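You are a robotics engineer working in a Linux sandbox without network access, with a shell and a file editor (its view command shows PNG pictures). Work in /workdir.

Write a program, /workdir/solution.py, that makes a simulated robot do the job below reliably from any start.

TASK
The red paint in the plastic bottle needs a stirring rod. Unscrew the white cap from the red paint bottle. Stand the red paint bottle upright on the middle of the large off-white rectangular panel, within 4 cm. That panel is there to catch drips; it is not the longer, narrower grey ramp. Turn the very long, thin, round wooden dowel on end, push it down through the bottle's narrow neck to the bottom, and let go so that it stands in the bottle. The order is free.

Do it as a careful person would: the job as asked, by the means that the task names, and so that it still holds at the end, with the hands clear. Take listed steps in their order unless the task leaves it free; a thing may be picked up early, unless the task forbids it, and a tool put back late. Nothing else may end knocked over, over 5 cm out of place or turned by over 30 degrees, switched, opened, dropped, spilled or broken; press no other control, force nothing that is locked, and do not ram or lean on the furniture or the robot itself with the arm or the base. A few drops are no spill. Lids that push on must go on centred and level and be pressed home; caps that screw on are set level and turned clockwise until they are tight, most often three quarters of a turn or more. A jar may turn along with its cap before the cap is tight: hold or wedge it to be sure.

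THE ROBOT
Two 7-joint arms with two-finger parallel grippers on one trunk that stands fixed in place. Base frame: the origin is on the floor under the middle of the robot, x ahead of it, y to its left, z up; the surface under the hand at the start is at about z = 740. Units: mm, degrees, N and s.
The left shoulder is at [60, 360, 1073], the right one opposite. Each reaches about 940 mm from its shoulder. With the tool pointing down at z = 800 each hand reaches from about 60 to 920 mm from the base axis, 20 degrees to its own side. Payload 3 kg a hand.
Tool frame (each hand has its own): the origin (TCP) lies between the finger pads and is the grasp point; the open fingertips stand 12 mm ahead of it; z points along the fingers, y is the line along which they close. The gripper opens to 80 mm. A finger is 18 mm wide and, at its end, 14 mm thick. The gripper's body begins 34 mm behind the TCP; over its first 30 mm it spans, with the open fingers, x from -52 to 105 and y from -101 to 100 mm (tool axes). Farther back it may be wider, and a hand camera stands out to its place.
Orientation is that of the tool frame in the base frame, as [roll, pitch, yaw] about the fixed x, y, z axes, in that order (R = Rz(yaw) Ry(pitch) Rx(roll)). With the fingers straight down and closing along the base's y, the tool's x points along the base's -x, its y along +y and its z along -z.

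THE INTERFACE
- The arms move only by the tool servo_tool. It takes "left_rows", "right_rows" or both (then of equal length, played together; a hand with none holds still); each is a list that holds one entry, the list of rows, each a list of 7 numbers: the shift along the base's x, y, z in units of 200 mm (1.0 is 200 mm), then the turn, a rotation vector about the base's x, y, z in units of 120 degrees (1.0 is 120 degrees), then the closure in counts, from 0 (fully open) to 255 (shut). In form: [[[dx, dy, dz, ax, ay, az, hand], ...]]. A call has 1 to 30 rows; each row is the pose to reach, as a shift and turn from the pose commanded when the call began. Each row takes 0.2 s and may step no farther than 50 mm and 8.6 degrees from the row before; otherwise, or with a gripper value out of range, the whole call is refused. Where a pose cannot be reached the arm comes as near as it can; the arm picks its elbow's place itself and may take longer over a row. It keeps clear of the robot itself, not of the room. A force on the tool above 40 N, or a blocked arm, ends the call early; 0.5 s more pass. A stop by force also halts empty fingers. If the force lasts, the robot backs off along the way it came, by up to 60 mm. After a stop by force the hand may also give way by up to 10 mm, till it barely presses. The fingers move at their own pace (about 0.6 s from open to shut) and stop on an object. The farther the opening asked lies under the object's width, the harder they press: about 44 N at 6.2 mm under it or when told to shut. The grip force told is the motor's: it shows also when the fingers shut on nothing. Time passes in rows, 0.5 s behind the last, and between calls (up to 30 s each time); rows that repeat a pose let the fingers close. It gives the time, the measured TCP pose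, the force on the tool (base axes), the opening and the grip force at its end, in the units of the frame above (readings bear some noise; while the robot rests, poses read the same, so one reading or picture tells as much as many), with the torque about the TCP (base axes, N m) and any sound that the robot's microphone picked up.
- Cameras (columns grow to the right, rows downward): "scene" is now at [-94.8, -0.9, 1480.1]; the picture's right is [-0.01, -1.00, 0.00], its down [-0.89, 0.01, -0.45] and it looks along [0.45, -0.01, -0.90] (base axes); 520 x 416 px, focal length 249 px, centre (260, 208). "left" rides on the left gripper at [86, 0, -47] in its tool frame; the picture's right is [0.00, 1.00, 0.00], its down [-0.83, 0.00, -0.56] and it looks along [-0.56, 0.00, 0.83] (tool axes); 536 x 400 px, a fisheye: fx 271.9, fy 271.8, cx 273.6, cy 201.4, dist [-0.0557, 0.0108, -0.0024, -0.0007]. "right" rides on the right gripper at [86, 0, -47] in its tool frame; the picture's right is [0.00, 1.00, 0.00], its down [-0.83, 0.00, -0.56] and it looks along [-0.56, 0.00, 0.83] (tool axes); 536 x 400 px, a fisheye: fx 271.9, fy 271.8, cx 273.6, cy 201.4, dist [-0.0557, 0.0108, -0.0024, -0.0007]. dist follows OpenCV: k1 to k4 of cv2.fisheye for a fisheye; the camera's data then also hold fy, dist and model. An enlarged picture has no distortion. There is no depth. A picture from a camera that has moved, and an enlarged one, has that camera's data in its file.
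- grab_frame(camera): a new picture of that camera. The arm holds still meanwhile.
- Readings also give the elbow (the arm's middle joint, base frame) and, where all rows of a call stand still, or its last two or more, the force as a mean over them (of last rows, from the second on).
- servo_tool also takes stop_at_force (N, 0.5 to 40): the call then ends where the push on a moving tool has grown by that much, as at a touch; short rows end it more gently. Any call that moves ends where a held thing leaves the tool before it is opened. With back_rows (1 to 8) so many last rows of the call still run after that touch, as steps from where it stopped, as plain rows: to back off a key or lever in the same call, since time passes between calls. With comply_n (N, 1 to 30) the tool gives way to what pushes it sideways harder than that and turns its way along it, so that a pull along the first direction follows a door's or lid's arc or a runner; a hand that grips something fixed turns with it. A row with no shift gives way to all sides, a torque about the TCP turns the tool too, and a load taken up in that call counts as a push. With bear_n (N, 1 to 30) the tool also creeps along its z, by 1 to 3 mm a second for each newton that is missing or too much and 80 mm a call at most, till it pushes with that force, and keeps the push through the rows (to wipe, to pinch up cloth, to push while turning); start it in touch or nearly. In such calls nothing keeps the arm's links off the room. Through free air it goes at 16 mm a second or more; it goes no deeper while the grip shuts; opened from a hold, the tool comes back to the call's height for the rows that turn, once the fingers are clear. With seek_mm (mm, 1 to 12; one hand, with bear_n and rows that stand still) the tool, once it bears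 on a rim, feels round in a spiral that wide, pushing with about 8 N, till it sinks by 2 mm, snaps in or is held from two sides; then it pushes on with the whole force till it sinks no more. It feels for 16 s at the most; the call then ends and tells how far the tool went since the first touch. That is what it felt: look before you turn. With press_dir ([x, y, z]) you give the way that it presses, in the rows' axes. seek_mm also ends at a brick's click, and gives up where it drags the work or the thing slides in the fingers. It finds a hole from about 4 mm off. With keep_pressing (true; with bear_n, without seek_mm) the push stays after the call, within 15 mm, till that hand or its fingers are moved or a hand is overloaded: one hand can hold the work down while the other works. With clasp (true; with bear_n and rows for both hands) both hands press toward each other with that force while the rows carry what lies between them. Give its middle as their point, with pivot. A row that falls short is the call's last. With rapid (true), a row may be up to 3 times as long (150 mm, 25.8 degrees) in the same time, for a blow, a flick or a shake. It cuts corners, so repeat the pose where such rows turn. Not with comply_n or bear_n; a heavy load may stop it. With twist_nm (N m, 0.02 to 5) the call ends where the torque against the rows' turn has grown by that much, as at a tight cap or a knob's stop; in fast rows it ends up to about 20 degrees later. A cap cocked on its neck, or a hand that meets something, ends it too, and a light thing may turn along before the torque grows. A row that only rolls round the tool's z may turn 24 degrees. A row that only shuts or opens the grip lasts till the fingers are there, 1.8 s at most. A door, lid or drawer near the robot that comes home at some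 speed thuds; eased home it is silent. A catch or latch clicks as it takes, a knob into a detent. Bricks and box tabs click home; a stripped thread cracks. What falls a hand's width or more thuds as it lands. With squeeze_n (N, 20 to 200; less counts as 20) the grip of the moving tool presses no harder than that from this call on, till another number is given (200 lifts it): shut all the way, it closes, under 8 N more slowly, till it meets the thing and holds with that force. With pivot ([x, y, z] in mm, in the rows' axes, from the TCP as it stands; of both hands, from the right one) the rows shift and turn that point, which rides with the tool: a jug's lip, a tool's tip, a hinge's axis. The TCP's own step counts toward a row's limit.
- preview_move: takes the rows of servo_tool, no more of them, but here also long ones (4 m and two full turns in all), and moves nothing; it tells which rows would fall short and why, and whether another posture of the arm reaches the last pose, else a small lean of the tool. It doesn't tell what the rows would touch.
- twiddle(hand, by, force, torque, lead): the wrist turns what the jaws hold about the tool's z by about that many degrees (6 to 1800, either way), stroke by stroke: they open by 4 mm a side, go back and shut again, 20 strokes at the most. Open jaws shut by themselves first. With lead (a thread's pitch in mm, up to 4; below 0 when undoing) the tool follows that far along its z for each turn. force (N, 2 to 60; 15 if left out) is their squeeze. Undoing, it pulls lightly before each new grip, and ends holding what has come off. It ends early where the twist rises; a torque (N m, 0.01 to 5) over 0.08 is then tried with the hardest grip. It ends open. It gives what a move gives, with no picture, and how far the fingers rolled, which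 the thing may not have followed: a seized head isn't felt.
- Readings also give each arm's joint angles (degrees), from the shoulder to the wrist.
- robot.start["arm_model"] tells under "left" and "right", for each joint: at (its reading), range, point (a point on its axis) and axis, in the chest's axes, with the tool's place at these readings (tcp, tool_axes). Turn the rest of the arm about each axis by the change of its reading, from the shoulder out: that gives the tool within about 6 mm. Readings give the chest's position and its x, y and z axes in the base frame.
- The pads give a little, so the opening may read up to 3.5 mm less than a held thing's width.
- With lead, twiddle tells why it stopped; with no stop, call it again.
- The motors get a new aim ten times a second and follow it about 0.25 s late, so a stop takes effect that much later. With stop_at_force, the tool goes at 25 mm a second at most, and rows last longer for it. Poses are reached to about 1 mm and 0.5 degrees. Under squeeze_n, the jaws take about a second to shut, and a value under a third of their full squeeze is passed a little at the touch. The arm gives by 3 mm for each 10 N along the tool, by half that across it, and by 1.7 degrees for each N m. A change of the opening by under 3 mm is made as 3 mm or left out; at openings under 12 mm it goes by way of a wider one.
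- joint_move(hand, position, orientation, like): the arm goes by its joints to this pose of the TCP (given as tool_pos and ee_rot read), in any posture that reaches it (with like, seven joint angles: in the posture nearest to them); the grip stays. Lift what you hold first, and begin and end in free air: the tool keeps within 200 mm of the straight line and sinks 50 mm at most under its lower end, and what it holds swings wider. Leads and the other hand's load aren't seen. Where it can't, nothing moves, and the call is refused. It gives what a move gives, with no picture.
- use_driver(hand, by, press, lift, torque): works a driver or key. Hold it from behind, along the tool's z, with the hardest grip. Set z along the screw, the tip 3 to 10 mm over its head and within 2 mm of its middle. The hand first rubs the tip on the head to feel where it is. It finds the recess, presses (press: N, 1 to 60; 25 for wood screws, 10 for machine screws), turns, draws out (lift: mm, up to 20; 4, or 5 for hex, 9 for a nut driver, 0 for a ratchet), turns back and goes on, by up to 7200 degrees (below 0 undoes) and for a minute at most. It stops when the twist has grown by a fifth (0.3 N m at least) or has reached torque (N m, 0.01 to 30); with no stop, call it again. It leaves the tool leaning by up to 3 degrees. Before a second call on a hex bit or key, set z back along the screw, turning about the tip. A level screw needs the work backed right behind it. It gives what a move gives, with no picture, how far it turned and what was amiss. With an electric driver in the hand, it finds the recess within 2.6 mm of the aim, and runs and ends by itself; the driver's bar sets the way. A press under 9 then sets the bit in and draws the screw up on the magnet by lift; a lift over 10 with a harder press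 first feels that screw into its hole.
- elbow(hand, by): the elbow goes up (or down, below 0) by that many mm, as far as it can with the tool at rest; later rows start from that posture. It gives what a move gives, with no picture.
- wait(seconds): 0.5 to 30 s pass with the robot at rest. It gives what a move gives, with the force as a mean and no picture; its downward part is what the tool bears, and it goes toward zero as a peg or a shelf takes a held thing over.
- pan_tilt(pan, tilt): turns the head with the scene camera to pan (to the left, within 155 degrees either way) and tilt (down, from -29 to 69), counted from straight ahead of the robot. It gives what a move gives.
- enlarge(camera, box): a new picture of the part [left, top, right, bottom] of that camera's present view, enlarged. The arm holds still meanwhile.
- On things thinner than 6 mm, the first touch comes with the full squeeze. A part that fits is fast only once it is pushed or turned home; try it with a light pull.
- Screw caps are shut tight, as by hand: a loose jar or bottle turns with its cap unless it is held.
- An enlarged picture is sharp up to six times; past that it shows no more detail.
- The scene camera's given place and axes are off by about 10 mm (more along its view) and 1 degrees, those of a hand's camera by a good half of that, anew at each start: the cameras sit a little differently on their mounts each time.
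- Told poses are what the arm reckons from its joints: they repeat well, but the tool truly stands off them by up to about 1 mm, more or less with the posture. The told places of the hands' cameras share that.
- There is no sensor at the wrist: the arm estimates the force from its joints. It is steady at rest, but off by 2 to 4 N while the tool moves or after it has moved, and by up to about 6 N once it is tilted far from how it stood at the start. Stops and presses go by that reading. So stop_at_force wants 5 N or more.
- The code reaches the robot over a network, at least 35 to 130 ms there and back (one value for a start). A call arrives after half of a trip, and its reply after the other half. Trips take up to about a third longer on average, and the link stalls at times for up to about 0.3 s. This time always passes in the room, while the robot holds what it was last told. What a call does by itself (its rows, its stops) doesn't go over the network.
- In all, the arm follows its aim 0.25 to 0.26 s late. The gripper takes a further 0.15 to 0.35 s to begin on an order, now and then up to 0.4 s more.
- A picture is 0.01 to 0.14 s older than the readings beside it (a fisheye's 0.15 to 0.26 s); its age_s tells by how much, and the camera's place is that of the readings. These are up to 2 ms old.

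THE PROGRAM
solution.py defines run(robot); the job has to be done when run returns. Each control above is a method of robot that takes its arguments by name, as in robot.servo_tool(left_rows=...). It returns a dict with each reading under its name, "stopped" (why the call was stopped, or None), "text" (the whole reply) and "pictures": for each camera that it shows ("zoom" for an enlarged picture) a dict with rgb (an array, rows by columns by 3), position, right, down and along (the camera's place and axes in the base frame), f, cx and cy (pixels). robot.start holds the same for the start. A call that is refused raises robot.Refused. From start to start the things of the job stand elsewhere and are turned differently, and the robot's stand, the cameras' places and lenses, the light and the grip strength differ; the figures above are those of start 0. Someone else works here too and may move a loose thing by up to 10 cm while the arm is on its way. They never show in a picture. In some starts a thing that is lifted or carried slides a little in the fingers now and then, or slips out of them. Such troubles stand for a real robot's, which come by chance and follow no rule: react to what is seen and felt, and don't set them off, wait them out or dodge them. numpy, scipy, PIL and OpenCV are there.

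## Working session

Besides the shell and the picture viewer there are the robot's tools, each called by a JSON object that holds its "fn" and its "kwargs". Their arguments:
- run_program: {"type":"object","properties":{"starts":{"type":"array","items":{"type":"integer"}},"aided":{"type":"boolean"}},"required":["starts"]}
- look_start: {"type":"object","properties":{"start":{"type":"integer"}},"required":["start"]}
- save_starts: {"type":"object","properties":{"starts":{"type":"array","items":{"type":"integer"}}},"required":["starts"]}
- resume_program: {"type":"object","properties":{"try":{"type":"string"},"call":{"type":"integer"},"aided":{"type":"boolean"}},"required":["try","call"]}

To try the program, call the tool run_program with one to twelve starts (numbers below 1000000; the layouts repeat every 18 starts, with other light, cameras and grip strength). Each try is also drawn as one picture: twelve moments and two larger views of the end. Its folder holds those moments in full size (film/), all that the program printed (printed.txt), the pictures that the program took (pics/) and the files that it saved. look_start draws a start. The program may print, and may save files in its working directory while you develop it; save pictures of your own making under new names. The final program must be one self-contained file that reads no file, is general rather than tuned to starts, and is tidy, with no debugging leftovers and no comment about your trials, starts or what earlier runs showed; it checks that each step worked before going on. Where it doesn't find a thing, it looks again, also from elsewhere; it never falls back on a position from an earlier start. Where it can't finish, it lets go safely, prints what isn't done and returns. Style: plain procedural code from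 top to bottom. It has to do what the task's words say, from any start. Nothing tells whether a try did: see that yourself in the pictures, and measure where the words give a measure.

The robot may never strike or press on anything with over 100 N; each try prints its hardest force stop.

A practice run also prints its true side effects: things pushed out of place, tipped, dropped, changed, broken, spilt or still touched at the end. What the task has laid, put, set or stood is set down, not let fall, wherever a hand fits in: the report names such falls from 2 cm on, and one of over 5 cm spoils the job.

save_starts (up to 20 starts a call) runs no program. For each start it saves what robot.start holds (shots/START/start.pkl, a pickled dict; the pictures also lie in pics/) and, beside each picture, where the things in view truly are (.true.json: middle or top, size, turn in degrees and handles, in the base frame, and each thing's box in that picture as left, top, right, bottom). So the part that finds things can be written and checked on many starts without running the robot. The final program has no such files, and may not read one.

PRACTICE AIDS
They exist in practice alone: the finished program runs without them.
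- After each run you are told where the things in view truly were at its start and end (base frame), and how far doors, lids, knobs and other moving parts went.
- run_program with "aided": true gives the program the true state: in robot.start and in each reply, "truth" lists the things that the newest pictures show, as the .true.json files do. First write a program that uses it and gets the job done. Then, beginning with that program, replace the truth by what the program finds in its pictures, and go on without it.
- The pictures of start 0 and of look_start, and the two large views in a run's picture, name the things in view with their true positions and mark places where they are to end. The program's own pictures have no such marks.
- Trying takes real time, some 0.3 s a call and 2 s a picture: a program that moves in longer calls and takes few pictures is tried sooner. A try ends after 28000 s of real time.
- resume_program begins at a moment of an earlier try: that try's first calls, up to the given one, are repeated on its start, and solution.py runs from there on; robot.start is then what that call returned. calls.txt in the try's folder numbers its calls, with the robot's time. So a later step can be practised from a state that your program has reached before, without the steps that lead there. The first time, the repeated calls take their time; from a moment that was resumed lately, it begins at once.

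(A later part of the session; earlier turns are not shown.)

View /workdir/runs/014_start14/film.png

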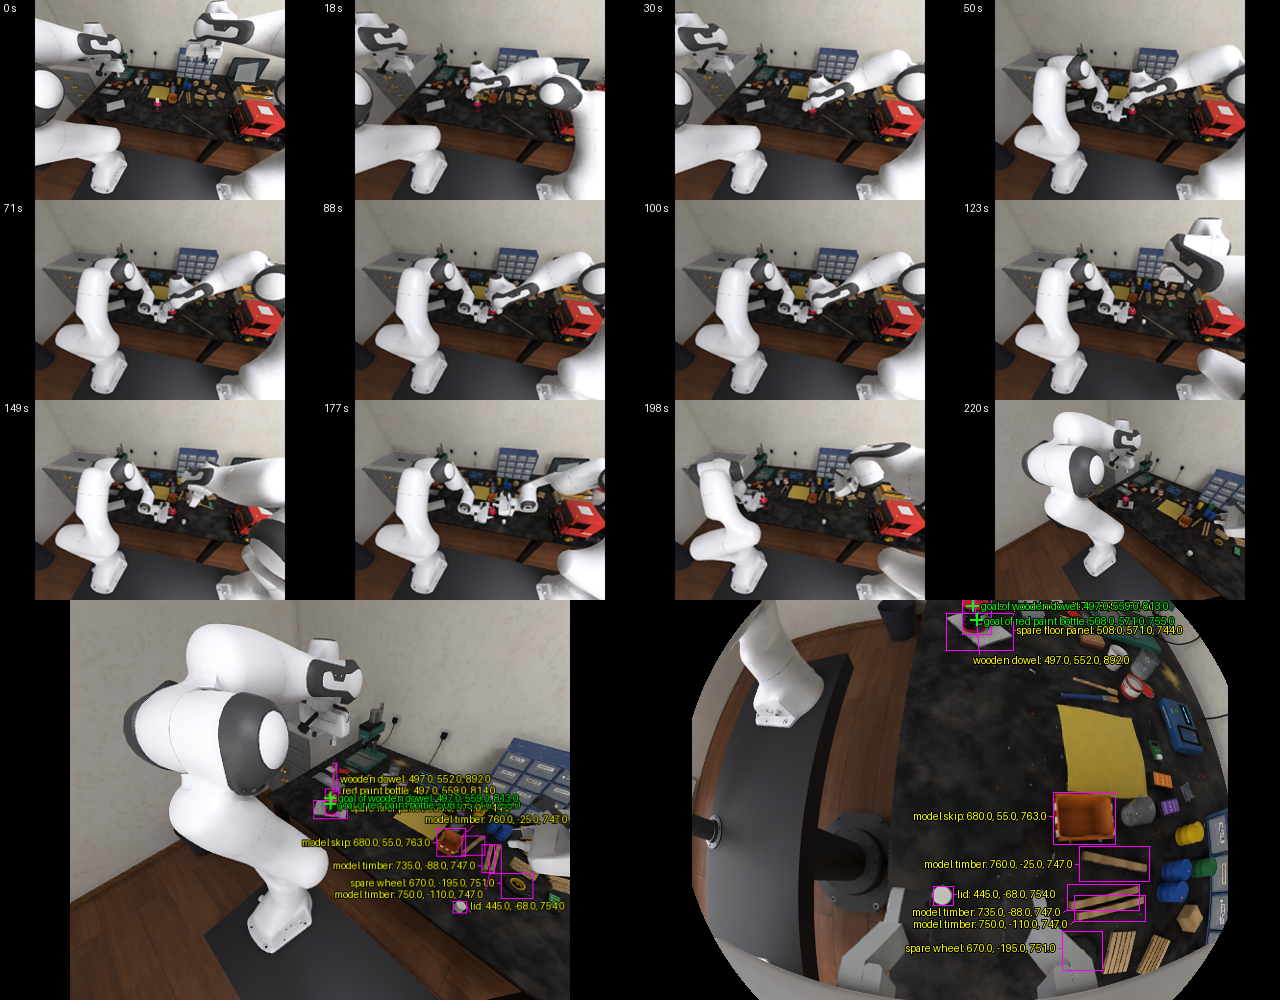

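```bash
cd /workdir; ls; ls dev; cat dev/build.sh; wc -l dev/p*.py; cat dev/p0_head.py dev/p1_vision.py
```

```text
dev
pics
runs
shots
solution.py
start0
build.sh
clean.py
dbg.py
e1.py
e2.py
kin.py
lib0.py
mont.py
p0_head.py
p1_vision.py
p2_motion.py
p3_job.py
show.py
st1.py
sum.py
t1.py
t2.py
t3.py
t4.py
t5.py
t6.py
#!/bin/bash
cd /workdir/dev; cat p0_head.py p1_vision.py p2_motion.py p3_job.py > clean.py
if [ "$1" = clean ]; then cp clean.py ../solution.py; else cat clean.py dbg.py > ../solution.py; fi
python3 -m pyflakes clean.py 2>/dev/null; python3 -c "import ast;ast.parse(open('/workdir/solution.py').read())"; wc -l clean.py
   65 dev/p0_head.py
  286 dev/p1_vision.py
  185 dev/p2_motion.py
  430 dev/p3_job.py
  966 total
"""Open the red paint bottle, stand the dowel in it and put it on the off-white panel.

The right hand brings the closed bottle to a clear spot that both arms reach. There the left hand
holds its body from the side while the right unscrews the cap, sets it down, and pushes the dowel
in. The left hand then carries the bottle to the panel.

Units are mm and degrees, in the base frame. A hand's attitude is a heading and a dip: dip 90 has the
fingers straight down with the camera toward the heading, dip 0 has them level with the camera on top.
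"""
from types import SimpleNamespace

import cv2
import numpy as np
from scipy.spatial.transform import Rotation

BENCH = 740.0
PANEL_LENGTH, PANEL_WIDTH, PANEL_THICKNESS = 160.0, 100.0, 8.0
DOWEL_LENGTH, DOWEL_RADIUS = 281.0, 2.5
BODY_RADIUS, SHOULDER, MOUTH, CAP_TOP = 32.0, 88.0, 133.0, 136.0   # heights count from the bottle's base

# The bottle from the base up, as cones: (height, radius, height, radius, look).
OTHER, RED, WHITE = 0, 1, 2
OPEN_BOTTLE = [(0, 32, 9, 32, RED), (9, 32, 75, 32, OTHER), (75, 32, 84, 32, RED), (84, 32, 103, 13, RED),
               (103, 15, 105.5, 15, OTHER), (105.5, 12, MOUTH, 12, RED)]
CLOSED_BOTTLE = OPEN_BOTTLE[:4] + [(103, 15, CAP_TOP, 15, WHITE)]

# The part of the bench that is searched, and the part where both arms reach well: x from, x to, y from, y to.
AREA = (200.0, 920.0, -640.0, 860.0)
SHARED = (390.0, 580.0, -90.0, 160.0)
MAP_STEP = 2.0
UP = np.array([0.0, 0.0, 1.0])

# Places from which each hand looks down on the bench, and the headings from which it looks at the cap.
VIEW_HEIGHT = 1165.0
VIEWS = {"left": [(390, 400), (470, 200), (450, 620), (320, 300)],
         "right": [(390, -150), (470, -40), (470, -300), (320, -220)]}
PARKED = {"left": (390, 600), "right": (390, -330)}
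CAP_HEADINGS = {"left": (215, 170, 125), "right": (145, 190, 235)}
RIGHT_SHOULDER, RIGHT_REACH = (60.0, -360.0), 750.0

# Heights of the grasp point above the bottle's base, and of the carried bottle above the bench.
HOVER, CARRY_GRIP, TWIST_GRIP, BODY_GRIP = 175.0, 121.0, 129.0, 58.0
CARRY_HEIGHT = 18.0
FINGERTIP = 12.0

# The room that a step needs, as discs: (map, toward the hand's heading, to its left, radius).
BOTTLE_ROOM = [("specks", 0, 0, 40), ("specks", 0, -45, 30), ("specks", -55, 0, 38), ("tall", -65, 0, 108),
               ("tall", -170, 0, 70)]
CAP_ROOM = [("specks", 0, 0, 38), ("things", 0, 35, 22), ("things", 0, -35, 22), ("tall", 0, 0, 55),
            ("tall", 90, 0, 35)]
PICK_ROOM = [("things", 0, 25, 16), ("things", 0, -25, 16), ("tall", 0, 78, 32), ("tall", 0, -78, 32),
             ("tall", 85, 0, 30), ("tall", -25, 0, 36)]

# The hand with its wrist, as boxes in the tool's axes: (x from, x to, y from, y to, z from, z to).
HAND_BOXES = [(-14, 14, -58, 58, -36, 14), (-26, 26, -106, 106, -105, -30), (-56, 110, -34, 34, -110, -34),
              (-56, 75, -60, 60, -200, -100)]


class Setback(Exception):
    """A step did not come out as it should."""


def expect(condition, trouble):
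    if not condition:
        raise Setback(trouble)


# ---------------------------------------------------------------- pictures

def point(xy, z):
    return np.array([xy[0], xy[1], z], float)


def toward(heading):
    return np.array([np.cos(np.radians(heading)), np.sin(np.radians(heading))])


def distance(a, b):
    """Distance over the bench, heights aside."""
    return float(np.hypot(a[0] - b[0], a[1] - b[1]))


def ramp(value, low, high):
    return np.clip((value - low) / (high - low), 0, 1)


def project(pic, points):
    """Pixel (column, row) of points of the base frame."""
    axes = np.array([pic["right"], pic["down"], pic["along"]])
    x, y, z = np.moveaxis((np.asarray(points, float) - pic["position"]) @ axes.T, -1, 0)
    if pic.get("model") == "fisheye":
        off_axis = np.hypot(x, y) + 1e-9
        angle = np.arctan2(off_axis, z)
        capped = np.minimum(angle, 1.3)
        scale = angle * np.polyval([*pic["dist"][::-1], 1], capped ** 2) / off_axis
    else:
        scale = 1 / np.maximum(z, 1.0)
    return np.stack([pic["cx"] + pic["f"] * scale * x, pic["cy"] + pic.get("fy", pic["f"]) * scale * y], -1)


def sample(pic, layer, points):
    """Values of a layer of the picture at a 2-D array of points; 0 where they are out of view."""
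    return cv2.remap(layer, project(pic, points).astype(np.float32), None, cv2.INTER_LINEAR)


def grid(z, step):
    """The searched area as an array of points at height z; rows go with x, columns with y."""
    x, y = np.meshgrid(np.arange(AREA[0], AREA[1], step), np.arange(AREA[2], AREA[3], step), indexing="ij")
    return np.dstack([x, y, np.full_like(x, z)])


def add_colours(pic):
    """Adds layers from 0 to 1 that tell how much each pixel looks like each material."""
    rgb = cv2.GaussianBlur(pic["rgb"].astype(np.float32), (0, 0), 0.7)
    r, g, b = np.moveaxis(rgb, -1, 0)
    value = rgb.mean(2)
    rows, columns = np.indices(value.shape)
    seen = np.ones(value.shape, bool)
    if pic.get("model") == "fisheye":
        # The rim of the lens and the hand's own fingers show nothing of the bench.
        seen = (np.hypot(columns - pic["cx"], rows - pic["cy"]) < 0.94 * pic["f"]) & (rows < 258)
    dull = seen & (r < 1.5 * b + 4) & (b < 1.2 * r + 4) & (value < 75)
    bench = float(np.median(value[dull])) if dull.sum() > 500 else 30.0
    pic["smooth"] = rgb
    pic["seen"] = seen.astype(np.float32)
    pic["red"] = ramp((r - 1.6 * g) / (r + 25), 0.1, 0.35) * ramp((b - g) / (r + 25), -0.01, 0.05)
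    pic["white"] = ramp(rgb.min(2) / bench, 2.2, 3.2) * ramp(rgb.min(2) / (rgb.max(2) + 1), 0.6, 0.72)
    pic["wood"] = ramp(g / bench, 1.5, 2.3) * ramp((g - b) / (g + 10), 0.1, 0.18) * ramp(g / (r + 1), 0.66, 0.74)
    grey = (r < 1.6 * b + 3) & (rgb.max(2) < 1.25 * r + 4)
    pic["bare"] = (grey & (0.38 * bench < value) & (value < 2.3 * bench)).astype(np.float32)
    return pic


def fill_hull(image, pixels, value):
    hull = cv2.convexHull(np.round(np.clip(pixels, -2000, 2000) * 16).astype(np.int32))
    cv2.fillConvexPoly(image, hull, value, cv2.LINE_8, 4)


def climb(score, start, steps, halvings):
    """Pattern search for the highest score; steps holds the directions to try, at full size."""
    best, top = np.array(start, float), score(np.array(start, float))
    for size in 0.5 ** np.arange(halvings + 1):
        for _ in range(25):
            before = top
            for step in steps:
                for trial in (best + size * step, best - size * step):
                    value = score(trial)
                    if value > top:
                        best, top = trial, value
                        break
            if top == before:
                break
    return best, top


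# ---------------------------------------------------------------- finding the bottle

def draw_bottle(pic, base, shape, margin=0.0):
    """The upright bottle as the camera would see it: an image of RED, WHITE, and OTHER elsewhere.

    With a margin the whole outline is filled."""
    circle = np.c_[toward(np.arange(0, 360, 10)).T, np.zeros(36)]
    image = np.zeros(pic["red"].shape, np.uint8)
    for low, low_radius, high, high_radius, look in shape:
        rims = np.r_[circle * (low_radius + margin) + low * UP, circle * (high_radius + margin) + high * UP]
        fill_hull(image, project(pic, base + rims), 1 if margin else look)
    return image


def fit_bottle(pic, base, shape, height=False):
    """Moves the bottle's drawing onto the picture. Returns its base and a match up to 1."""
    evidence = {RED: 2 * pic["red"] - 1, WHITE: 2 * pic["white"] - 1}

    def score(guess):
        image = draw_bottle(pic, guess, shape)
        return sum(cv2.sumElems(cv2.bitwise_and(layer, layer, mask=cv2.compare(image, look, cv2.CMP_EQ)))[0]
                   for look, layer in evidence.items())

    steps = list(4 * np.eye(3)[:2])
    if height:
        sight = base + SHOULDER * UP - pic["position"]
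        steps += [4 * UP, 6 * sight / np.linalg.norm(sight)]
    best, top = climb(score, base, steps, 4)
    return best, top / max(np.count_nonzero(draw_bottle(pic, best, shape)), 150)


def find_bottle(pic, shape, near=None):
    """The base of the standing bottle, anywhere on the bench or near a former base; None if it does not show."""
    step = 3.0
    base_height = BENCH if near is None else near[2]
    points = grid(base_height + SHOULDER, step)
    red = (sample(pic, pic["red"], points) > 0.5).astype(np.uint8)
    red = cv2.morphologyEx(red, cv2.MORPH_OPEN, np.ones((3, 3), np.uint8))
    count, labels, stats, _ = cv2.connectedComponentsWithStats(red)
    best, top = None, 0.5 if near is None else 0.3
    for blob in range(1, count):
        if 800 < stats[blob, cv2.CC_STAT_AREA] * step ** 2 < 9000:
            guess = point(points[labels == blob].mean(0), base_height)
            if near is None or distance(guess, near) < 160:
                base, match = fit_bottle(pic, guess, shape)
                if match > top:
                    best, top = base, match
    return best


# ---------------------------------------------------------------- finding the panel

def beyond_panel(x, y, heading):
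    """How far points lie outside a panel with its middle at the origin; below 0 inside."""
    c, s = toward(heading)
    return np.maximum(abs(c * x + s * y) - PANEL_LENGTH / 2, abs(c * y - s * x) - PANEL_WIDTH / 2)


def find_panel(pic, hidden, least):
    """The panel's middle and heading, or None.

    hidden marks pixels where something may cover it; least is the share of it that has to show."""
    step = 4.0
    known = pic["seen"] * (hidden == 0)
    points = grid(BENCH + PANEL_THICKNESS / 2, step)
    evidence = sample(pic, (2 * pic["white"] - 1) * known, points)
    known = sample(pic, known, points)
    x, y = np.mgrid[-27:28, -27:28] * step
    best, top = None, least
    for heading in range(0, 180, 4):
        out = beyond_panel(x, y, heading)
        inside, around = ramp(-out, 0, step), ramp(out, 0, step) * (out < 14)
        template = (inside / inside.sum() - around / around.sum()).astype(np.float32) / 2
        score = cv2.filter2D(evidence, -1, template, borderType=cv2.BORDER_CONSTANT)
        cell = np.unravel_index(score.argmax(), score.shape)
        possible = cv2.filter2D(known, -1, abs(template), borderType=cv2.BORDER_CONSTANT)[cell]
        if score[cell] > max(top, 0.75 * possible):
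            best, top = (points[cell][:2], heading), score[cell]
    return best


def find_whole_panel(pic):
    return find_panel(pic, pic["red"] > 0.5, 0.7)


# ---------------------------------------------------------------- finding the dowel

def wooden_lines(pic, shortest):
    """Thin straight pieces of wood lying on the bench, each as its two ends."""
    step = 1.5
    points = grid(BENCH + DOWEL_RADIUS, step)
    rgb = sample(pic, pic["smooth"], points).astype(np.uint8)
    stands_out = cv2.absdiff(rgb, cv2.medianBlur(rgb, 15)).max(2) > 18
    mask = stands_out & (sample(pic, pic["wood"], points) > 0.4)
    found = cv2.HoughLinesP(mask.astype(np.uint8), 1, np.pi / 360, int(0.4 * shortest / step),
                            minLineLength=0.5 * shortest / step, maxLineGap=8)
    cloud = points[mask][:, :2]
    lines = []
    for column_a, row_a, column_b, row_b in [] if found is None else found.reshape(-1, 4):
        a, b = points[row_a, column_a, :2], points[row_b, column_b, :2]
        for _ in range(4):
            middle, along = (a + b) / 2, (b - a) / np.linalg.norm(b - a)
            near = cloud[abs((cloud - middle) @ [-along[1], along[0]]) < 5]
            near = near[np.argsort((near - middle) @ along)]
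            reach = (near - middle) @ along
            piece = np.r_[0, np.cumsum(np.diff(reach) > 14)]
            near = near[piece == piece[abs(reach).argmin()]]
            middle = near.mean(0)
            along = np.linalg.svd(near - middle, full_matrices=False)[2][0]
            reach = (near - middle) @ along
            a, b = middle + reach.min() * along, middle + reach.max() * along
            if distance(a, b) < 0.5 * shortest:
                break
        if distance(a, b) >= shortest and 2 < len(near) * step ** 2 / distance(a, b) < 9.5:
            lines.append((a, b))
    return lines


def find_dowel(pic):
    """The two ends of the lying dowel, or None unless all of it shows."""
    lines = [line for line in wooden_lines(pic, DOWEL_LENGTH - 22) if distance(*line) < DOWEL_LENGTH + 22]
    return min(lines, key=lambda line: abs(distance(*line) - DOWEL_LENGTH), default=None)


def find_hanging_dowel(pic, empty):
    """Heading and slope from the level left camera to the dowel's lowest visible point, or None.

    empty is the same view without the dowel."""
    slope, heading = np.mgrid[0.3:-0.8:-0.004, 215:325:0.2]
    points = pic["position"] + np.dstack([*toward(heading), slope])
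    now, before = sample(pic, pic["smooth"], points), sample(pic, empty["smooth"], points)
    gain = np.median(now[before > 20] / before[before > 20])
    r, g, b = np.moveaxis(now, -1, 0)
    mask = (abs(now - gain * before).max(2) > 12) & (g > 1.15 * b) & (g > 0.7 * r) & (g > 30)
    mask = cv2.morphologyEx(mask.astype(np.uint8), cv2.MORPH_OPEN, np.ones((5, 5), np.uint8))
    mask = cv2.morphologyEx(mask, cv2.MORPH_CLOSE, np.ones((15, 1), np.uint8))
    count, labels, stats, _ = cv2.connectedComponentsWithStats(mask)
    for blob in 1 + np.argsort(-stats[1:, cv2.CC_STAT_HEIGHT]):
        rows, columns = np.nonzero(labels == blob)
        top, width = rows.min(), len(rows) / stats[blob, cv2.CC_STAT_HEIGHT]
        hangs_from_above = now[max(top - 12, 0), columns[0]].max() < 15
        if hangs_from_above and rows.max() - top > 12 and 5 < width < 60:
            low = rows > rows.max() - 25
            return heading[rows[low], columns[low]].mean(), slope[rows.max(), 0]
    return None


# ---------------------------------------------------------------- free room on the bench

def cell(places):
    """Row and column of the bench's map."""
    first, last = np.reshape(AREA, (2, 2)).T
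    return ((np.clip(places, first, last - MAP_STEP) - first) / MAP_STEP).round().astype(int)


def map_bench(views, dowel, low_things):
    """Distances from each cell of the searched area to the nearest speck, thing and possibly tall thing.

    views pairs pictures with a mask of pixels to leave out. low_things lists discs (middle, radius).
    The dowel and what lies beyond the bench's near edge count as specks only."""
    points = grid(BENCH, MAP_STEP)
    taken, known = np.zeros((2, *points.shape[:2]), bool)
    for pic, left_out in views:
        taken |= sample(pic, pic["seen"] * (1 - pic["bare"]) * (left_out == 0), points) > 0.5
        known |= sample(pic, pic["seen"], points) > 0.5
    edge = np.argmax((known & ~taken).sum(1) > 0.6 * known.sum(1))
    taken |= ~known
    _, labels, stats, _ = cv2.connectedComponentsWithStats(taken.astype(np.uint8))
    specks = taken & (stats[labels, cv2.CC_STAT_AREA] * MAP_STEP ** 2 > 30)
    things = cv2.morphologyEx(taken.astype(np.uint8), cv2.MORPH_OPEN, np.ones((6, 6), np.uint8))
    things[:edge + 5] = 0
    ends = [tuple(cell(end)[::-1].tolist()) for end in dowel]
    things = cv2.line(things, *ends, 0, int(44 / MAP_STEP)) > 0
    tall = things.copy()
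    for middle, radius in low_things:
        tall &= np.linalg.norm(points[..., :2] - middle[:2], axis=2) > radius
    return {name: MAP_STEP * cv2.distanceTransform((~mask).astype(np.uint8), cv2.DIST_L2, 5)
            for name, mask in (("specks", specks), ("things", things), ("tall", tall))}


def spare_room(maps, places, heading, needs):
    """By how much a hand with this heading stays clear at each place; below 0 where it does not fit."""
    spare = np.inf
    for name, ahead, aside, radius in needs:
        rows, columns = cell(places + ahead * toward(heading) + aside * toward(heading + 90)).T
        spare = np.minimum(spare, maps[name][rows, columns] - radius)
    return spare


def choose_place(maps, bounds, wish, needs):
    """The place within bounds that has room to spare and lies nearest to the wish."""
    places = np.mgrid[bounds[0]:bounds[1]:5, bounds[2]:bounds[3]:5].reshape(2, -1).T
    spare = spare_room(maps, places, 270, needs)
    best = np.argmax(np.minimum(spare, 18) - 0.12 * np.linalg.norm(places - wish, axis=1))
    expect(spare[best] > -15, "there is no clear place on the bench")
    return places[best]
```

```bash
cd /workdir; cat dev/p2_motion.py dev/p3_job.py
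```

```text
# ---------------------------------------------------------------- moving and looking

def attitude(heading, dip):
    (c, s), (level, down) = toward(heading), toward(dip)
    x, z = np.array([c * down, s * down, level]), np.array([c * level, s * level, -down])
    return Rotation.from_matrix(np.c_[x, np.cross(z, x), z])


def position(job, hand):
    return np.array(job.reading[hand + "_tool_pos"], float)


def orientation(job, hand):
    return Rotation.from_euler("xyz", job.reading[hand + "_ee_rot"], degrees=True)


def gap(job, hand):
    return job.reading[hand + "_finger_gap"]


def start_job(robot):
    """Everything the program keeps track of. For each arm that is the pose it was last told to take."""
    job = SimpleNamespace(robot=robot, reading=robot.start, arms={}, bottle=None, panel=None, dowel=None,
                          maps=None, spot=None, cap=None)
    for hand in ("left", "right"):
        x = orientation(job, hand).apply([1, 0, 0])
        job.arms[hand] = SimpleNamespace(
            position=position(job, hand), orientation=orientation(job, hand), closure=0,
            heading=np.degrees(np.arctan2(x[1], x[0])) % 360, dip=90.0,
            camera_error=None,   # how far off the hand's camera places things, in the tool's axes
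            rest=None,           # while it holds something: its height with that thing on the bench
            way_back=[])         # while it holds the dowel: the poses that lead back to where that lay
    return job


def move(job, hand, target, heading=None, dip=None, speed=45.0, guard=None):
    """Moves a hand along a straight line, at up to speed mm a row.

    With a guard (N) the move may end at a touch, and tells whether it did; any other stop is a setback."""
    arm = job.arms[hand]
    start = np.r_[arm.position, arm.heading, arm.dip]
    change = np.r_[target, arm.heading if heading is None else heading, arm.dip if dip is None else dip] - start
    if abs(change).max() < 0.3:
        return False
    steps = max(np.linalg.norm(change[:3]) / speed, np.linalg.norm(change[3:]) / 7.5, 1.0)
    steps *= 1 if guard else np.pi / 2
    calls = int(np.ceil(steps / 30))
    shares = np.linspace(0, 1, int(np.ceil(steps / calls)) + 1)
    shares = shares if guard else (1 - np.cos(np.pi * shares)) / 2
    options = {"stop_at_force": guard} if guard else {}
    for call in range(calls):
        poses = start + np.outer(call + shares, change / calls)
        turns = Rotation.concatenate([attitude(*pose[3:]) for pose in poses])
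        rows = np.c_[(poses[:, :3] - arm.position) / 200,
                     (turns * arm.orientation.inv()).as_rotvec(degrees=True) / 120]
        rows = [row + [arm.closure] for row in rows[1:].tolist()]
        job.reading = job.robot.servo_tool(**{hand + "_rows": [rows]}, **options)
        arm.position, arm.orientation, (arm.heading, arm.dip) = poses[-1, :3], turns[-1], poses[-1, 3:]
        stopped = job.reading["stopped"]
        misses = np.degrees((turns * orientation(job, hand).inv()).magnitude())
        if stopped or np.linalg.norm(position(job, hand) - arm.position) > 10 or misses[-1] > 5:
            arm.position, arm.orientation = position(job, hand), orientation(job, hand)
            arm.heading, arm.dip = poses[misses.argmin(), 3:]
            expect(stopped, f"the {hand} hand does not reach its place")
            expect("left the tool" not in stopped, f"the {hand} hand lost what it held")
            expect(guard, f"the {hand} hand met something")
            return True
    return False


def grip(job, hand, opening):
    arm = job.arms[hand]
    closure = int(round(255 * (1 - min(opening, 80) / 80)))
    if closure != arm.closure:
        job.reading = job.robot.servo_tool(**{hand + "_rows": [[[0, 0, 0, 0, 0, 0, closure]]]})
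        arm.closure = closure


def grasp(job, hand, width, rest, what):
    """Shuts the hand on a thing of this width, which rests on the bench with the hand at that height."""
    grip(job, hand, 0)
    expect(width - 4 < gap(job, hand) < width + 2.5 and gap(job, hand) > 1.5, f"the hand missed the {what}")
    job.arms[hand].rest = rest


def release(job, hand):
    """Loosens the grip first, so that the thing settles between the fingers, then opens."""
    width = gap(job, hand)
    grip(job, hand, width + 5)
    grip(job, hand, width + 24)
    job.arms[hand].rest, job.arms[hand].way_back = None, []


def touch_down(job, hand, expected):
    """Lowers the hand till two stops in a row agree. Returns its height above the expected one."""
    xy = job.arms[hand].position[:2]
    if job.arms[hand].position[2] > expected + 10:
        move(job, hand, point(xy, expected + 7), speed=4, guard=7)
    last = np.inf
    for _ in range(8):
        touched = move(job, hand, point(xy, expected - 14), speed=1.6, guard=5)
        height = position(job, hand)[2]
        if not touched or last - height < 1:
            break
        last = height
    return height - expected


def withdraw(job, hand):
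    """Takes the open hand back the way its fingers point, and up."""
    arm = job.arms[hand]
    if arm.dip > 45:
        move(job, hand, point(arm.position, max(arm.position[2], BENCH + HOVER)), speed=30)
    elif arm.position[2] < 1080:
        back = point(-toward(arm.heading), 0)
        move(job, hand, arm.position + 55 * back + 10 * UP, speed=20)
        move(job, hand, point(arm.position + 30 * back, 1090), dip=40)


def let_go(job, hand):
    """Sets down whatever the hand holds, opens it and takes it clear."""
    arm = job.arms[hand]
    while arm.way_back and gap(job, hand) > 1.5:
        move(job, hand, *arm.way_back.pop(), speed=30)
    if arm.rest is not None and gap(job, hand) > 1.5:
        touch_down(job, hand, arm.rest)
    if arm.closure > 0:
        release(job, hand)
    withdraw(job, hand)


def look(job, hand):
    """A new picture of a hand's camera, with the camera's known error taken out."""
    pic = dict(job.robot.grab_frame(camera=hand)["pictures"][hand])
    error = job.arms[hand].camera_error
    pic["position"] = np.array(pic["position"]) - (0 if error is None else orientation(job, hand).apply(error))
    return add_colours(pic)


def go_high(job, hand, place):
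    """Takes the hand high above this place, fingers down."""
    arm = job.arms[hand]
    if arm.position[2] < 1040:
        move(job, hand, point(arm.position, 1060))
    move(job, hand, point(place, VIEW_HEIGHT), 180, 90)


def search(job, hands, finder, what, first=None):
    """Looks down from one place after another till finder finds something. Returns that and the picture."""
    for hand in hands:
        for place in ([] if first is None else [first]) + VIEWS[hand]:
            go_high(job, hand, place)
            pic = look(job, hand)
            found = finder(pic)
            if found is not None:
                return found, pic
        go_high(job, hand, PARKED[hand])
    raise Setback(f"the {what} is not to be seen")


def look_from_head(job, target, reach):
    """An enlarged picture of the head's camera that shows reach mm around the target."""
    camera = job.robot.start["pictures"]["scene"]
    sight = target - camera["position"]
    job.robot.pan_tilt(pan=float(np.degrees(np.arctan2(sight[1], sight[0]))),
                       tilt=float(np.degrees(np.arctan2(-sight[2], np.hypot(*sight[:2])))))
    half = camera["f"] * reach / np.linalg.norm(sight)
    box = [camera["cx"] - 1.25 * half, camera["cy"] - half, camera["cx"] + 1.25 * half, camera["cy"] + half]
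    reply = job.robot.enlarge(camera="scene", box=[int(round(edge)) for edge in box])
    return add_colours(dict(reply["pictures"]["zoom"]))


def draw_arm(job, hand, pic, image):
    """Marks in image the pixels that this hand and its forearm may cover."""
    def corners(box):
        return np.array(np.meshgrid(box[:2], box[2:4], box[4:])).reshape(3, -1).T

    for box in HAND_BOXES:
        fill_hull(image, project(pic, position(job, hand) + orientation(job, hand).apply(corners(box))), 1)
    wrist = position(job, hand) + orientation(job, hand).apply([30, 0, -230])
    around = corners((-85, 85) * 3)
    fill_hull(image, project(pic, np.r_[wrist + around, job.reading[hand + "_elbow"] + around]), 1)
    return image


# ---------------------------------------------------------------- the bench

def find_closed_bottle(pic):
    return find_bottle(pic, CLOSED_BOTTLE)


def off_panel(job, place):
    """How far this place lies outside the panel; below 0 on it."""
    middle, heading = job.panel
    return beyond_panel(*(place[:2] - middle), heading)


def floor_at(job, place):
    """The height that a thing stands on at this place."""
    return BENCH + PANEL_THICKNESS * (off_panel(job, place) < 0)


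def survey(job):
    """Finds the three things and chooses the spot where the bottle is to be opened."""
    views, bottles = [], []
    for hand in ("left", "right"):
        go_high(job, hand, VIEWS[hand][0])
        pic = look(job, hand)
        base = find_closed_bottle(pic)
        bottles += [] if base is None else [(distance(base, pic["position"]), base)]
        views.append((pic, 0 if base is None else draw_bottle(pic, base, CLOSED_BOTTLE, margin=7)))
    (left, _), (right, _) = views
    job.panel = (find_whole_panel(left) or find_whole_panel(right)
                 or search(job, ("left", "right"), find_whole_panel, "panel")[0])
    job.dowel = find_dowel(right) or search(job, ("right", "left"), find_dowel, "dowel")[0]
    job.bottle = (min(bottles, key=lambda seen: seen[0])[1] if bottles
                  else search(job, ("right", "left"), find_closed_bottle, "bottle")[0])
    job.maps = map_bench(views, job.dowel, [(job.panel[0], 120)])
    job.spot = choose_place(job.maps, SHARED, (480, 40), BOTTLE_ROOM)


# ---------------------------------------------------------------- moving the bottle

def measure_camera(job, hand, base):
    """Sees the bottle from three headings, which parts the camera's error from the bottle's place."""
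    arm = job.arms[hand]
    blocks, places = [], []
    for heading in CAP_HEADINGS[hand]:
        move(job, hand, base + HOVER * UP, heading)
        seen, match = fit_bottle(look(job, hand), base, CLOSED_BOTTLE, height=True)
        expect(match > 0.55, "the bottle is no longer under the hand")
        blocks.append(np.c_[np.eye(3)[:, :2], orientation(job, hand).as_matrix()])
        places.append(seen - base[2] * UP)
    blocks, places = np.vstack(blocks), np.concatenate(places)
    solution = np.linalg.lstsq(blocks, places, rcond=None)[0]
    misfit = (blocks @ solution - places).reshape(3, 3)
    expect(abs(misfit[:, :2]).max() < 2 and abs(solution[2:]).max() < 25, "the bottle moved while it was measured")
    arm.camera_error = solution[2:]
    return point(solution, base[2])


def see_bottle(job, hand, shape, within):
    """Updates the place of the standing bottle from close by; it has to be about where it was."""
    base, match = fit_bottle(look(job, hand), job.bottle, shape)
    moved = distance(base, job.bottle)
    if match > 0.5:
        job.bottle = base
    expect(match > 0.5 and moved < within, "the bottle is not where it was")


def hover_over_cap(job, hand):
    """Brings the open hand over the cap from above, and measures where the bottle stands."""
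    arm = job.arms[hand]
    grip(job, hand, 80)
    heading = CAP_HEADINGS[hand][0 if arm.camera_error is None else -1]
    move(job, hand, point(arm.position, max(arm.position[2], 1000)))
    move(job, hand, point(job.bottle, 1000), heading, 90)
    base = find_closed_bottle(look(job, hand))
    if base is None:
        job.bottle = search(job, (hand,), find_closed_bottle, "bottle")[0]
        raise Setback("the bottle has been moved")
    job.bottle = point(base, floor_at(job, base))
    if arm.camera_error is None:
        job.bottle = measure_camera(job, hand, job.bottle)
    else:
        move(job, hand, job.bottle + HOVER * UP)
        see_bottle(job, hand, CLOSED_BOTTLE, 15)


def set_down(job, hand):
    """Lowers the held bottle till it stands, and lets go of it."""
    floor = floor_at(job, job.bottle)
    above = touch_down(job, hand, job.arms[hand].rest - BENCH + floor)
    job.bottle = point(job.bottle, floor)
    expect(abs(above) < 5, "the bottle does not stand where it should")
    release(job, hand)


def carry(job, hand, shape, target):
    """Takes the held bottle just clear of the bench to above the target, watching it in the fingers.

    Where it has slid and there is level ground under it, it is set down and gripped anew."""
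    arm = job.arms[hand]
    grip_height, width, what = (CARRY_GRIP, 30, "cap") if arm.dip > 45 else (BODY_GRIP, 2 * BODY_RADIUS, "bottle")
    for _ in range(40):
        way, outside = target[:2] - job.bottle[:2], off_panel(job, job.bottle)
        height = BENCH + CARRY_HEIGHT + PANEL_THICKNESS * (outside < 125)
        slid = arm.position[2] - job.bottle[2] - grip_height
        if np.linalg.norm(way) < 4:
            return
        if slid > 7 and not -15 < outside < BODY_RADIUS + 12:
            set_down(job, hand)
            see_bottle(job, hand, shape, 10)
            move(job, hand, job.bottle + grip_height * UP, speed=8)
            grasp(job, hand, width, BENCH + grip_height, what)
            continue
        stride = 80 if outside < 15 else np.clip(outside - 50, 35, 80)
        way *= 0 if job.bottle[2] < height - 12 else min(1, stride / np.linalg.norm(way))
        hold = job.bottle - arm.position
        job.bottle = point(job.bottle[:2] + way, height)
        move(job, hand, job.bottle - hold, speed=16)
        base, match = fit_bottle(look(job, hand), job.bottle, shape, height=True)
        expect(match > 0.45 and gap(job, hand) > 20, "the bottle slipped out of the fingers")
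        job.bottle, arm.rest = base, BENCH + arm.position[2] - base[2]
    raise Setback("the bottle keeps sliding in the fingers")


def bring_bottle(job):
    """Carries the bottle by its cap to the spot, with the right hand if that reaches it.

    Ends with the right hand open over the cap."""
    hand, other = ("right", "left") if distance(job.bottle, RIGHT_SHOULDER) < RIGHT_REACH else ("left", "right")
    go_high(job, other, PARKED[other])
    hover_over_cap(job, hand)
    if distance(job.bottle, job.spot) > 12:
        move(job, hand, job.bottle + HOVER * UP)
        move(job, hand, job.bottle + CARRY_GRIP * UP, speed=14)
        see_bottle(job, hand, CLOSED_BOTTLE, 4)
        grasp(job, hand, 30, BENCH + CARRY_GRIP, "cap")
        carry(job, hand, CLOSED_BOTTLE, job.spot)
        set_down(job, hand)
        grip(job, hand, 80)
        withdraw(job, hand)
    if hand == "left":
        go_high(job, hand, PARKED[hand])
        hover_over_cap(job, "right")
    else:
        see_bottle(job, hand, CLOSED_BOTTLE, 15)
    expect(distance(job.bottle, job.spot) < 20, "the bottle is not at the spot")


def take_by_body(job, eye, shape):
    """The left hand comes in level from the left and shuts on the bottle; eye is the hand that watches."""
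    grip(job, "left", 80)
    move(job, "left", point(job.bottle + (0, 200, 0), 1080), 270, 55)
    move(job, "left", job.bottle + (0, 130, 160), 270, 0)
    move(job, "left", job.bottle + (0, 70, BODY_GRIP + 12), speed=30)
    see_bottle(job, eye, shape, 12)
    move(job, "left", job.bottle + (0, 50, BODY_GRIP + 10), speed=15)
    move(job, "left", job.bottle + (0, 0, BODY_GRIP + 10), speed=12)
    move(job, "left", job.bottle + BODY_GRIP * UP, speed=8)
    grasp(job, "left", 2 * BODY_RADIUS, BENCH + BODY_GRIP, "bottle")
    see_bottle(job, eye, shape, 5)


def hold_bottle(job):
    bring_bottle(job)
    take_by_body(job, "right", CLOSED_BOTTLE)


# ---------------------------------------------------------------- the cap

def neck_shows(job):
    """Whether the left camera sees the bare neck. The bottle's known place then tells that camera's error."""
    arm = job.arms["left"]
    base, match = fit_bottle(look(job, "left"), job.bottle, OPEN_BOTTLE, height=True)
    shows = match > 0.72 and np.linalg.norm(base - job.bottle) < 24
    if shows:
        known = 0 if arm.camera_error is None else arm.camera_error
        arm.camera_error = known + orientation(job, "left").inv().apply(base - job.bottle)
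    return shows


def unscrew_cap(job):
    """Turns the cap anticlockwise stroke by stroke, till it follows a light pull, and lifts it off."""
    move(job, "right", job.bottle + HOVER * UP, 235, 90)
    grip(job, "right", 60)
    place = job.bottle + TWIST_GRIP * UP
    for _ in range(14):
        move(job, "right", place, 235, speed=12)
        grasp(job, "right", 30, None, "cap")
        place = place + 0.8 * UP
        move(job, "right", place, 305)
        before = position(job, "right")[2]
        move(job, "right", place + 5 * UP, speed=3)
        if position(job, "right")[2] - before > 3.4:
            move(job, "right", place + 38 * UP, speed=8)
            expect(gap(job, "right") > 20, "the cap slipped out of the fingers")
            return
        move(job, "right", place)
        grip(job, "right", 42)
    raise Setback("the cap does not come off")


def put_cap_down(job):
    x, y = job.bottle[:2]
    job.cap = choose_place(job.maps, (x - 120, x + 120, y - 200, y - 104), (x - 20, y - 110), CAP_ROOM)
    rest = BENCH + TWIST_GRIP - 108
    move(job, "right", point(job.cap, job.arms["right"].position[2]), 270, speed=30)
    job.arms["right"].rest = rest
    move(job, "right", point(job.cap, rest + 10), speed=30)
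    touch_down(job, "right", rest)
    release(job, "right")
    withdraw(job, "right")


def remove_cap(job):
    if not neck_shows(job):
        unscrew_cap(job)
        put_cap_down(job)
        expect(neck_shows(job), "the cap is still on the bottle")


# ---------------------------------------------------------------- the dowel

def choose_dowel_grip(job, pic):
    """The place, heading and distance from the dowel's middle of a grip with room for the hand.

    The hand heads for the nearer end, which becomes the top."""
    low_things = [(job.panel[0], 120)] + ([] if job.cap is None else [(job.cap, 45)])
    maps = map_bench([(pic, 0)], job.dowel, low_things)
    middle = np.mean(job.dowel, 0)
    offsets = np.arange(20.0, 105.0, 5.0)
    choices = []
    for end in job.dowel:
        heading = 100 + (np.degrees(np.arctan2(*(end - middle)[::-1])) - 100) % 360
        if heading < 400:
            places = middle + np.outer(offsets, toward(heading))
            spare = spare_room(maps, places, heading, PICK_ROOM)
            scores = np.minimum(spare, 10) - 0.2 * abs(offsets - 50) - 0.02 * heading
            best = scores.argmax()
            choices.append((scores[best], places[best], heading, offsets[best]))
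    score, *choice = max(choices, key=lambda choice: choice[0])
    expect(score > -45, "there is no room for the hand at the dowel")
    return choice


def see_dowel(job, place, heading, offset, within):
    """Place and heading of the grip by a close look at the dowel's nearer end; it must not have moved."""
    end = place + (DOWEL_LENGTH / 2 - offset) * toward(heading)
    ends = [pair for a, b in wooden_lines(look(job, "right"), 60) for pair in ((a, b), (b, a))
            if (a - b) @ toward(heading) > 0.97 * distance(a, b)]
    expect(ends, "the dowel is not where it was")
    near, far = min(ends, key=lambda pair: distance(pair[0], end))
    heading += (np.degrees(np.arctan2(*(near - far)[::-1])) - heading + 180) % 360 - 180
    seen = near - (DOWEL_LENGTH / 2 - offset) * toward(heading)
    expect(distance(seen, place) < within, "the dowel is not where it was")
    return seen, heading


def pick_dowel(job):
    """Pinches the dowel with the fingertips on the bench. Returns the length below the grip."""
    arm = job.arms["right"]
    above = np.mean(job.dowel, 0) - (40, 0)
    job.dowel, pic = search(job, ("right",), find_dowel, "dowel", above)
    place, heading, offset = choose_dowel_grip(job, pic)
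    rest = BENCH + FINGERTIP
    grip(job, "right", 30)
    move(job, "right", point(place, 1020), heading)
    move(job, "right", point(place, 880))
    place, heading = see_dowel(job, place, heading, offset, 25)
    move(job, "right", point(place, rest + 14), heading, speed=25)
    place, heading = see_dowel(job, place, heading, offset, 8)
    move(job, "right", point(place, rest + 9), heading, speed=10)
    expect(abs(touch_down(job, "right", rest)) < 3, "the fingers do not reach the bench")
    see_dowel(job, place, heading, offset, 7)
    grasp(job, "right", 2 * DOWEL_RADIUS, rest, "dowel")
    arm.way_back = [(point(place, rest + 25), heading, 90)]
    return DOWEL_LENGTH / 2 + offset


def go_on_with_dowel(job, target, heading, dip, speed=30):
    """Moves the hand with the dowel, and notes the way back."""
    arm = job.arms["right"]
    arm.way_back.append((arm.position, arm.heading, arm.dip))
    move(job, "right", target, heading, dip, speed=speed)
    expect(gap(job, "right") > 1.5, "the dowel slipped out of the fingers")


def measure_tip(job, empty, tip):
    """Hangs the dowel left and right of the neck, in the left camera's view.

    tip is where its lower end should be, from the hand; returns where it is."""
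    eye, home = empty["position"], job.arms["right"].position
    ahead = np.degrees(np.arctan2(*(job.bottle - eye)[1::-1]))
    sights = []
    for side in (-1, 1):
        station = point(eye[:2] + 125 * toward(ahead + 31 * side), job.bottle[2] + MOUTH - 18)
        move(job, "right", station - tip, speed=25)
        sight = find_hanging_dowel(look(job, "left"), empty)
        expect(sight, "the dowel's lower end is not to be seen")
        sights.append((eye - position(job, "right"), *sight))
        move(job, "right", home, speed=25)
    (a, heading_a, slope_a), (b, heading_b, slope_b) = sights
    reach_a, reach_b = np.linalg.solve(np.c_[toward(heading_a), -toward(heading_b)], (b - a)[:2])
    return point(a[:2] + reach_a * toward(heading_a), min(a[2] + reach_a * slope_a, b[2] + reach_b * slope_b))


def insert_dowel(job):
    """Turns the dowel on end, pushes it down to the bottle's bottom and lets go."""
    arm = job.arms["right"]
    grip(job, "right", 80)
    length = pick_dowel(job)
    empty = look(job, "left")
    pinch = np.array([0, FINGERTIP - DOWEL_RADIUS, 0])
    tip = pinch - length * UP
    mouth = job.bottle + MOUTH * UP
    beside = mouth + (0, -105, 15)
    move(job, "right", point(arm.position, BENCH + 40), speed=8)
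    go_on_with_dowel(job, point(arm.position, 930), arm.heading, 90)
    go_on_with_dowel(job, point(beside, 980), 90, 75)
    go_on_with_dowel(job, beside - tip, 90, 0)

    tip = measure_tip(job, empty, tip)
    dip = np.degrees(np.arctan2(tip[1] - pinch[1], -tip[2]))
    expect(abs(dip) < 25 and abs(tip[0]) < 15 and tip[2] < -150, "the dowel has shifted in the fingers")
    tip = (attitude(90, dip) * attitude(90, 0).inv()).apply(tip)
    go_on_with_dowel(job, beside - tip, 90, dip)
    go_on_with_dowel(job, mouth + 15 * UP - tip, 90, dip, speed=20)
    arm.way_back.append((arm.position, 90, dip))
    above = touch_down(job, "right", job.bottle[2] + 3.5 - tip[2])
    expect(abs(above) < 6 and gap(job, "right") > 1.5, "the dowel did not reach the bottle's bottom")
    release(job, "right")
    withdraw(job, "right")
    expect(dowel_stands(job, empty), "the dowel does not stand in the bottle")


def dowel_stands(job, empty):
    """Whether the left camera sees the dowel rise out of the neck."""
    sight = find_hanging_dowel(look(job, "left"), empty)
    if sight is None:
        return False
    reach = distance(empty["position"], job.bottle)
    low = empty["position"] + reach * point(toward(sight[0]), sight[1])
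    return distance(low, job.bottle) < 12 and abs(low[2] - job.bottle[2] - MOUTH) < 8


# ---------------------------------------------------------------- the panel

def see_panel_from_head(job):
    """The panel under or near the carried bottle, whose known place tells the head camera's error."""
    pic = look_from_head(job, point(job.bottle, BENCH + 30), 210)
    seen = find_bottle(pic, OPEN_BOTTLE, job.bottle)
    if seen is None:
        return None
    pic["position"] = pic["position"] + job.bottle - seen
    hidden = draw_arm(job, "left", pic, draw_bottle(pic, job.bottle, OPEN_BOTTLE, margin=5))
    return find_panel(pic, hidden, 0.25)


def see_from_above(job):
    """Finds the panel and the open bottle anew, with the left hand high above them."""
    def find_both(pic):
        base = find_bottle(pic, OPEN_BOTTLE, point(job.bottle, floor_at(job, job.bottle)))
        if base is None:
            return None
        panel = find_panel(pic, draw_bottle(pic, base, OPEN_BOTTLE, margin=5), 0.5)
        return panel and (base, panel)

    above = (job.bottle[:2] + job.panel[0]) / 2 - (60, 0)
    (base, job.panel), _ = search(job, ("left",), find_both, "upright bottle with the panel", above)
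    job.bottle = point(base, floor_at(job, base))


def place_bottle(job):
    """Stands the bottle on the panel's middle, and checks that from above."""
    if job.arms["left"].rest is None:
        see_from_above(job)
        take_by_body(job, "left", OPEN_BOTTLE)
    for _ in range(3):
        carry(job, "left", OPEN_BOTTLE, job.panel[0])
        seen = see_panel_from_head(job)
        if seen is None or not 20 < distance(seen[0], job.panel[0]) < 140:
            break
        job.panel = seen
    set_down(job, "left")
    withdraw(job, "left")
    see_from_above(job)
    expect(distance(job.bottle, job.panel[0]) < 25, "the bottle is not on the panel's middle")


# ---------------------------------------------------------------- the job

# What is to be done, how, which hands let go before another attempt, and how many attempts there are.
STEPS = [("finding the things", survey, (), 2),
         ("taking hold of the bottle", hold_bottle, ("left", "right"), 6),
         ("taking off the cap", remove_cap, ("right",), 3),
         ("standing the dowel in the bottle", insert_dowel, ("right",), 6),
         ("standing the bottle on the panel", place_bottle, ("left",), 5)]


def free_hands(job, hands):
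    for hand in hands:
        for _ in range(3):
            try:
                let_go(job, hand)
                break
            except (Setback, job.robot.Refused):
                continue


def attempt(job, step, hands, attempts):
    """Does a step, starting it afresh after a setback. Returns the last trouble if it never works."""
    for _ in range(attempts):
        try:
            step(job)
            return None
        except (Setback, job.robot.Refused) as setback:
            trouble = str(setback)
            print(f"Setback: {trouble}.")
            free_hands(job, hands)
    return trouble


def run(robot):
    job = start_job(robot)
    for number, (_, step, hands, attempts) in enumerate(STEPS):
        trouble = attempt(job, step, hands, attempts)
        if trouble:
            free_hands(job, ("right", "left"))
            print(f"Stopped, as {trouble}. Not done: {', '.join(name for name, *_ in STEPS[number:])}.")
            return
    print("The open bottle stands on the panel with the dowel in it.")
```

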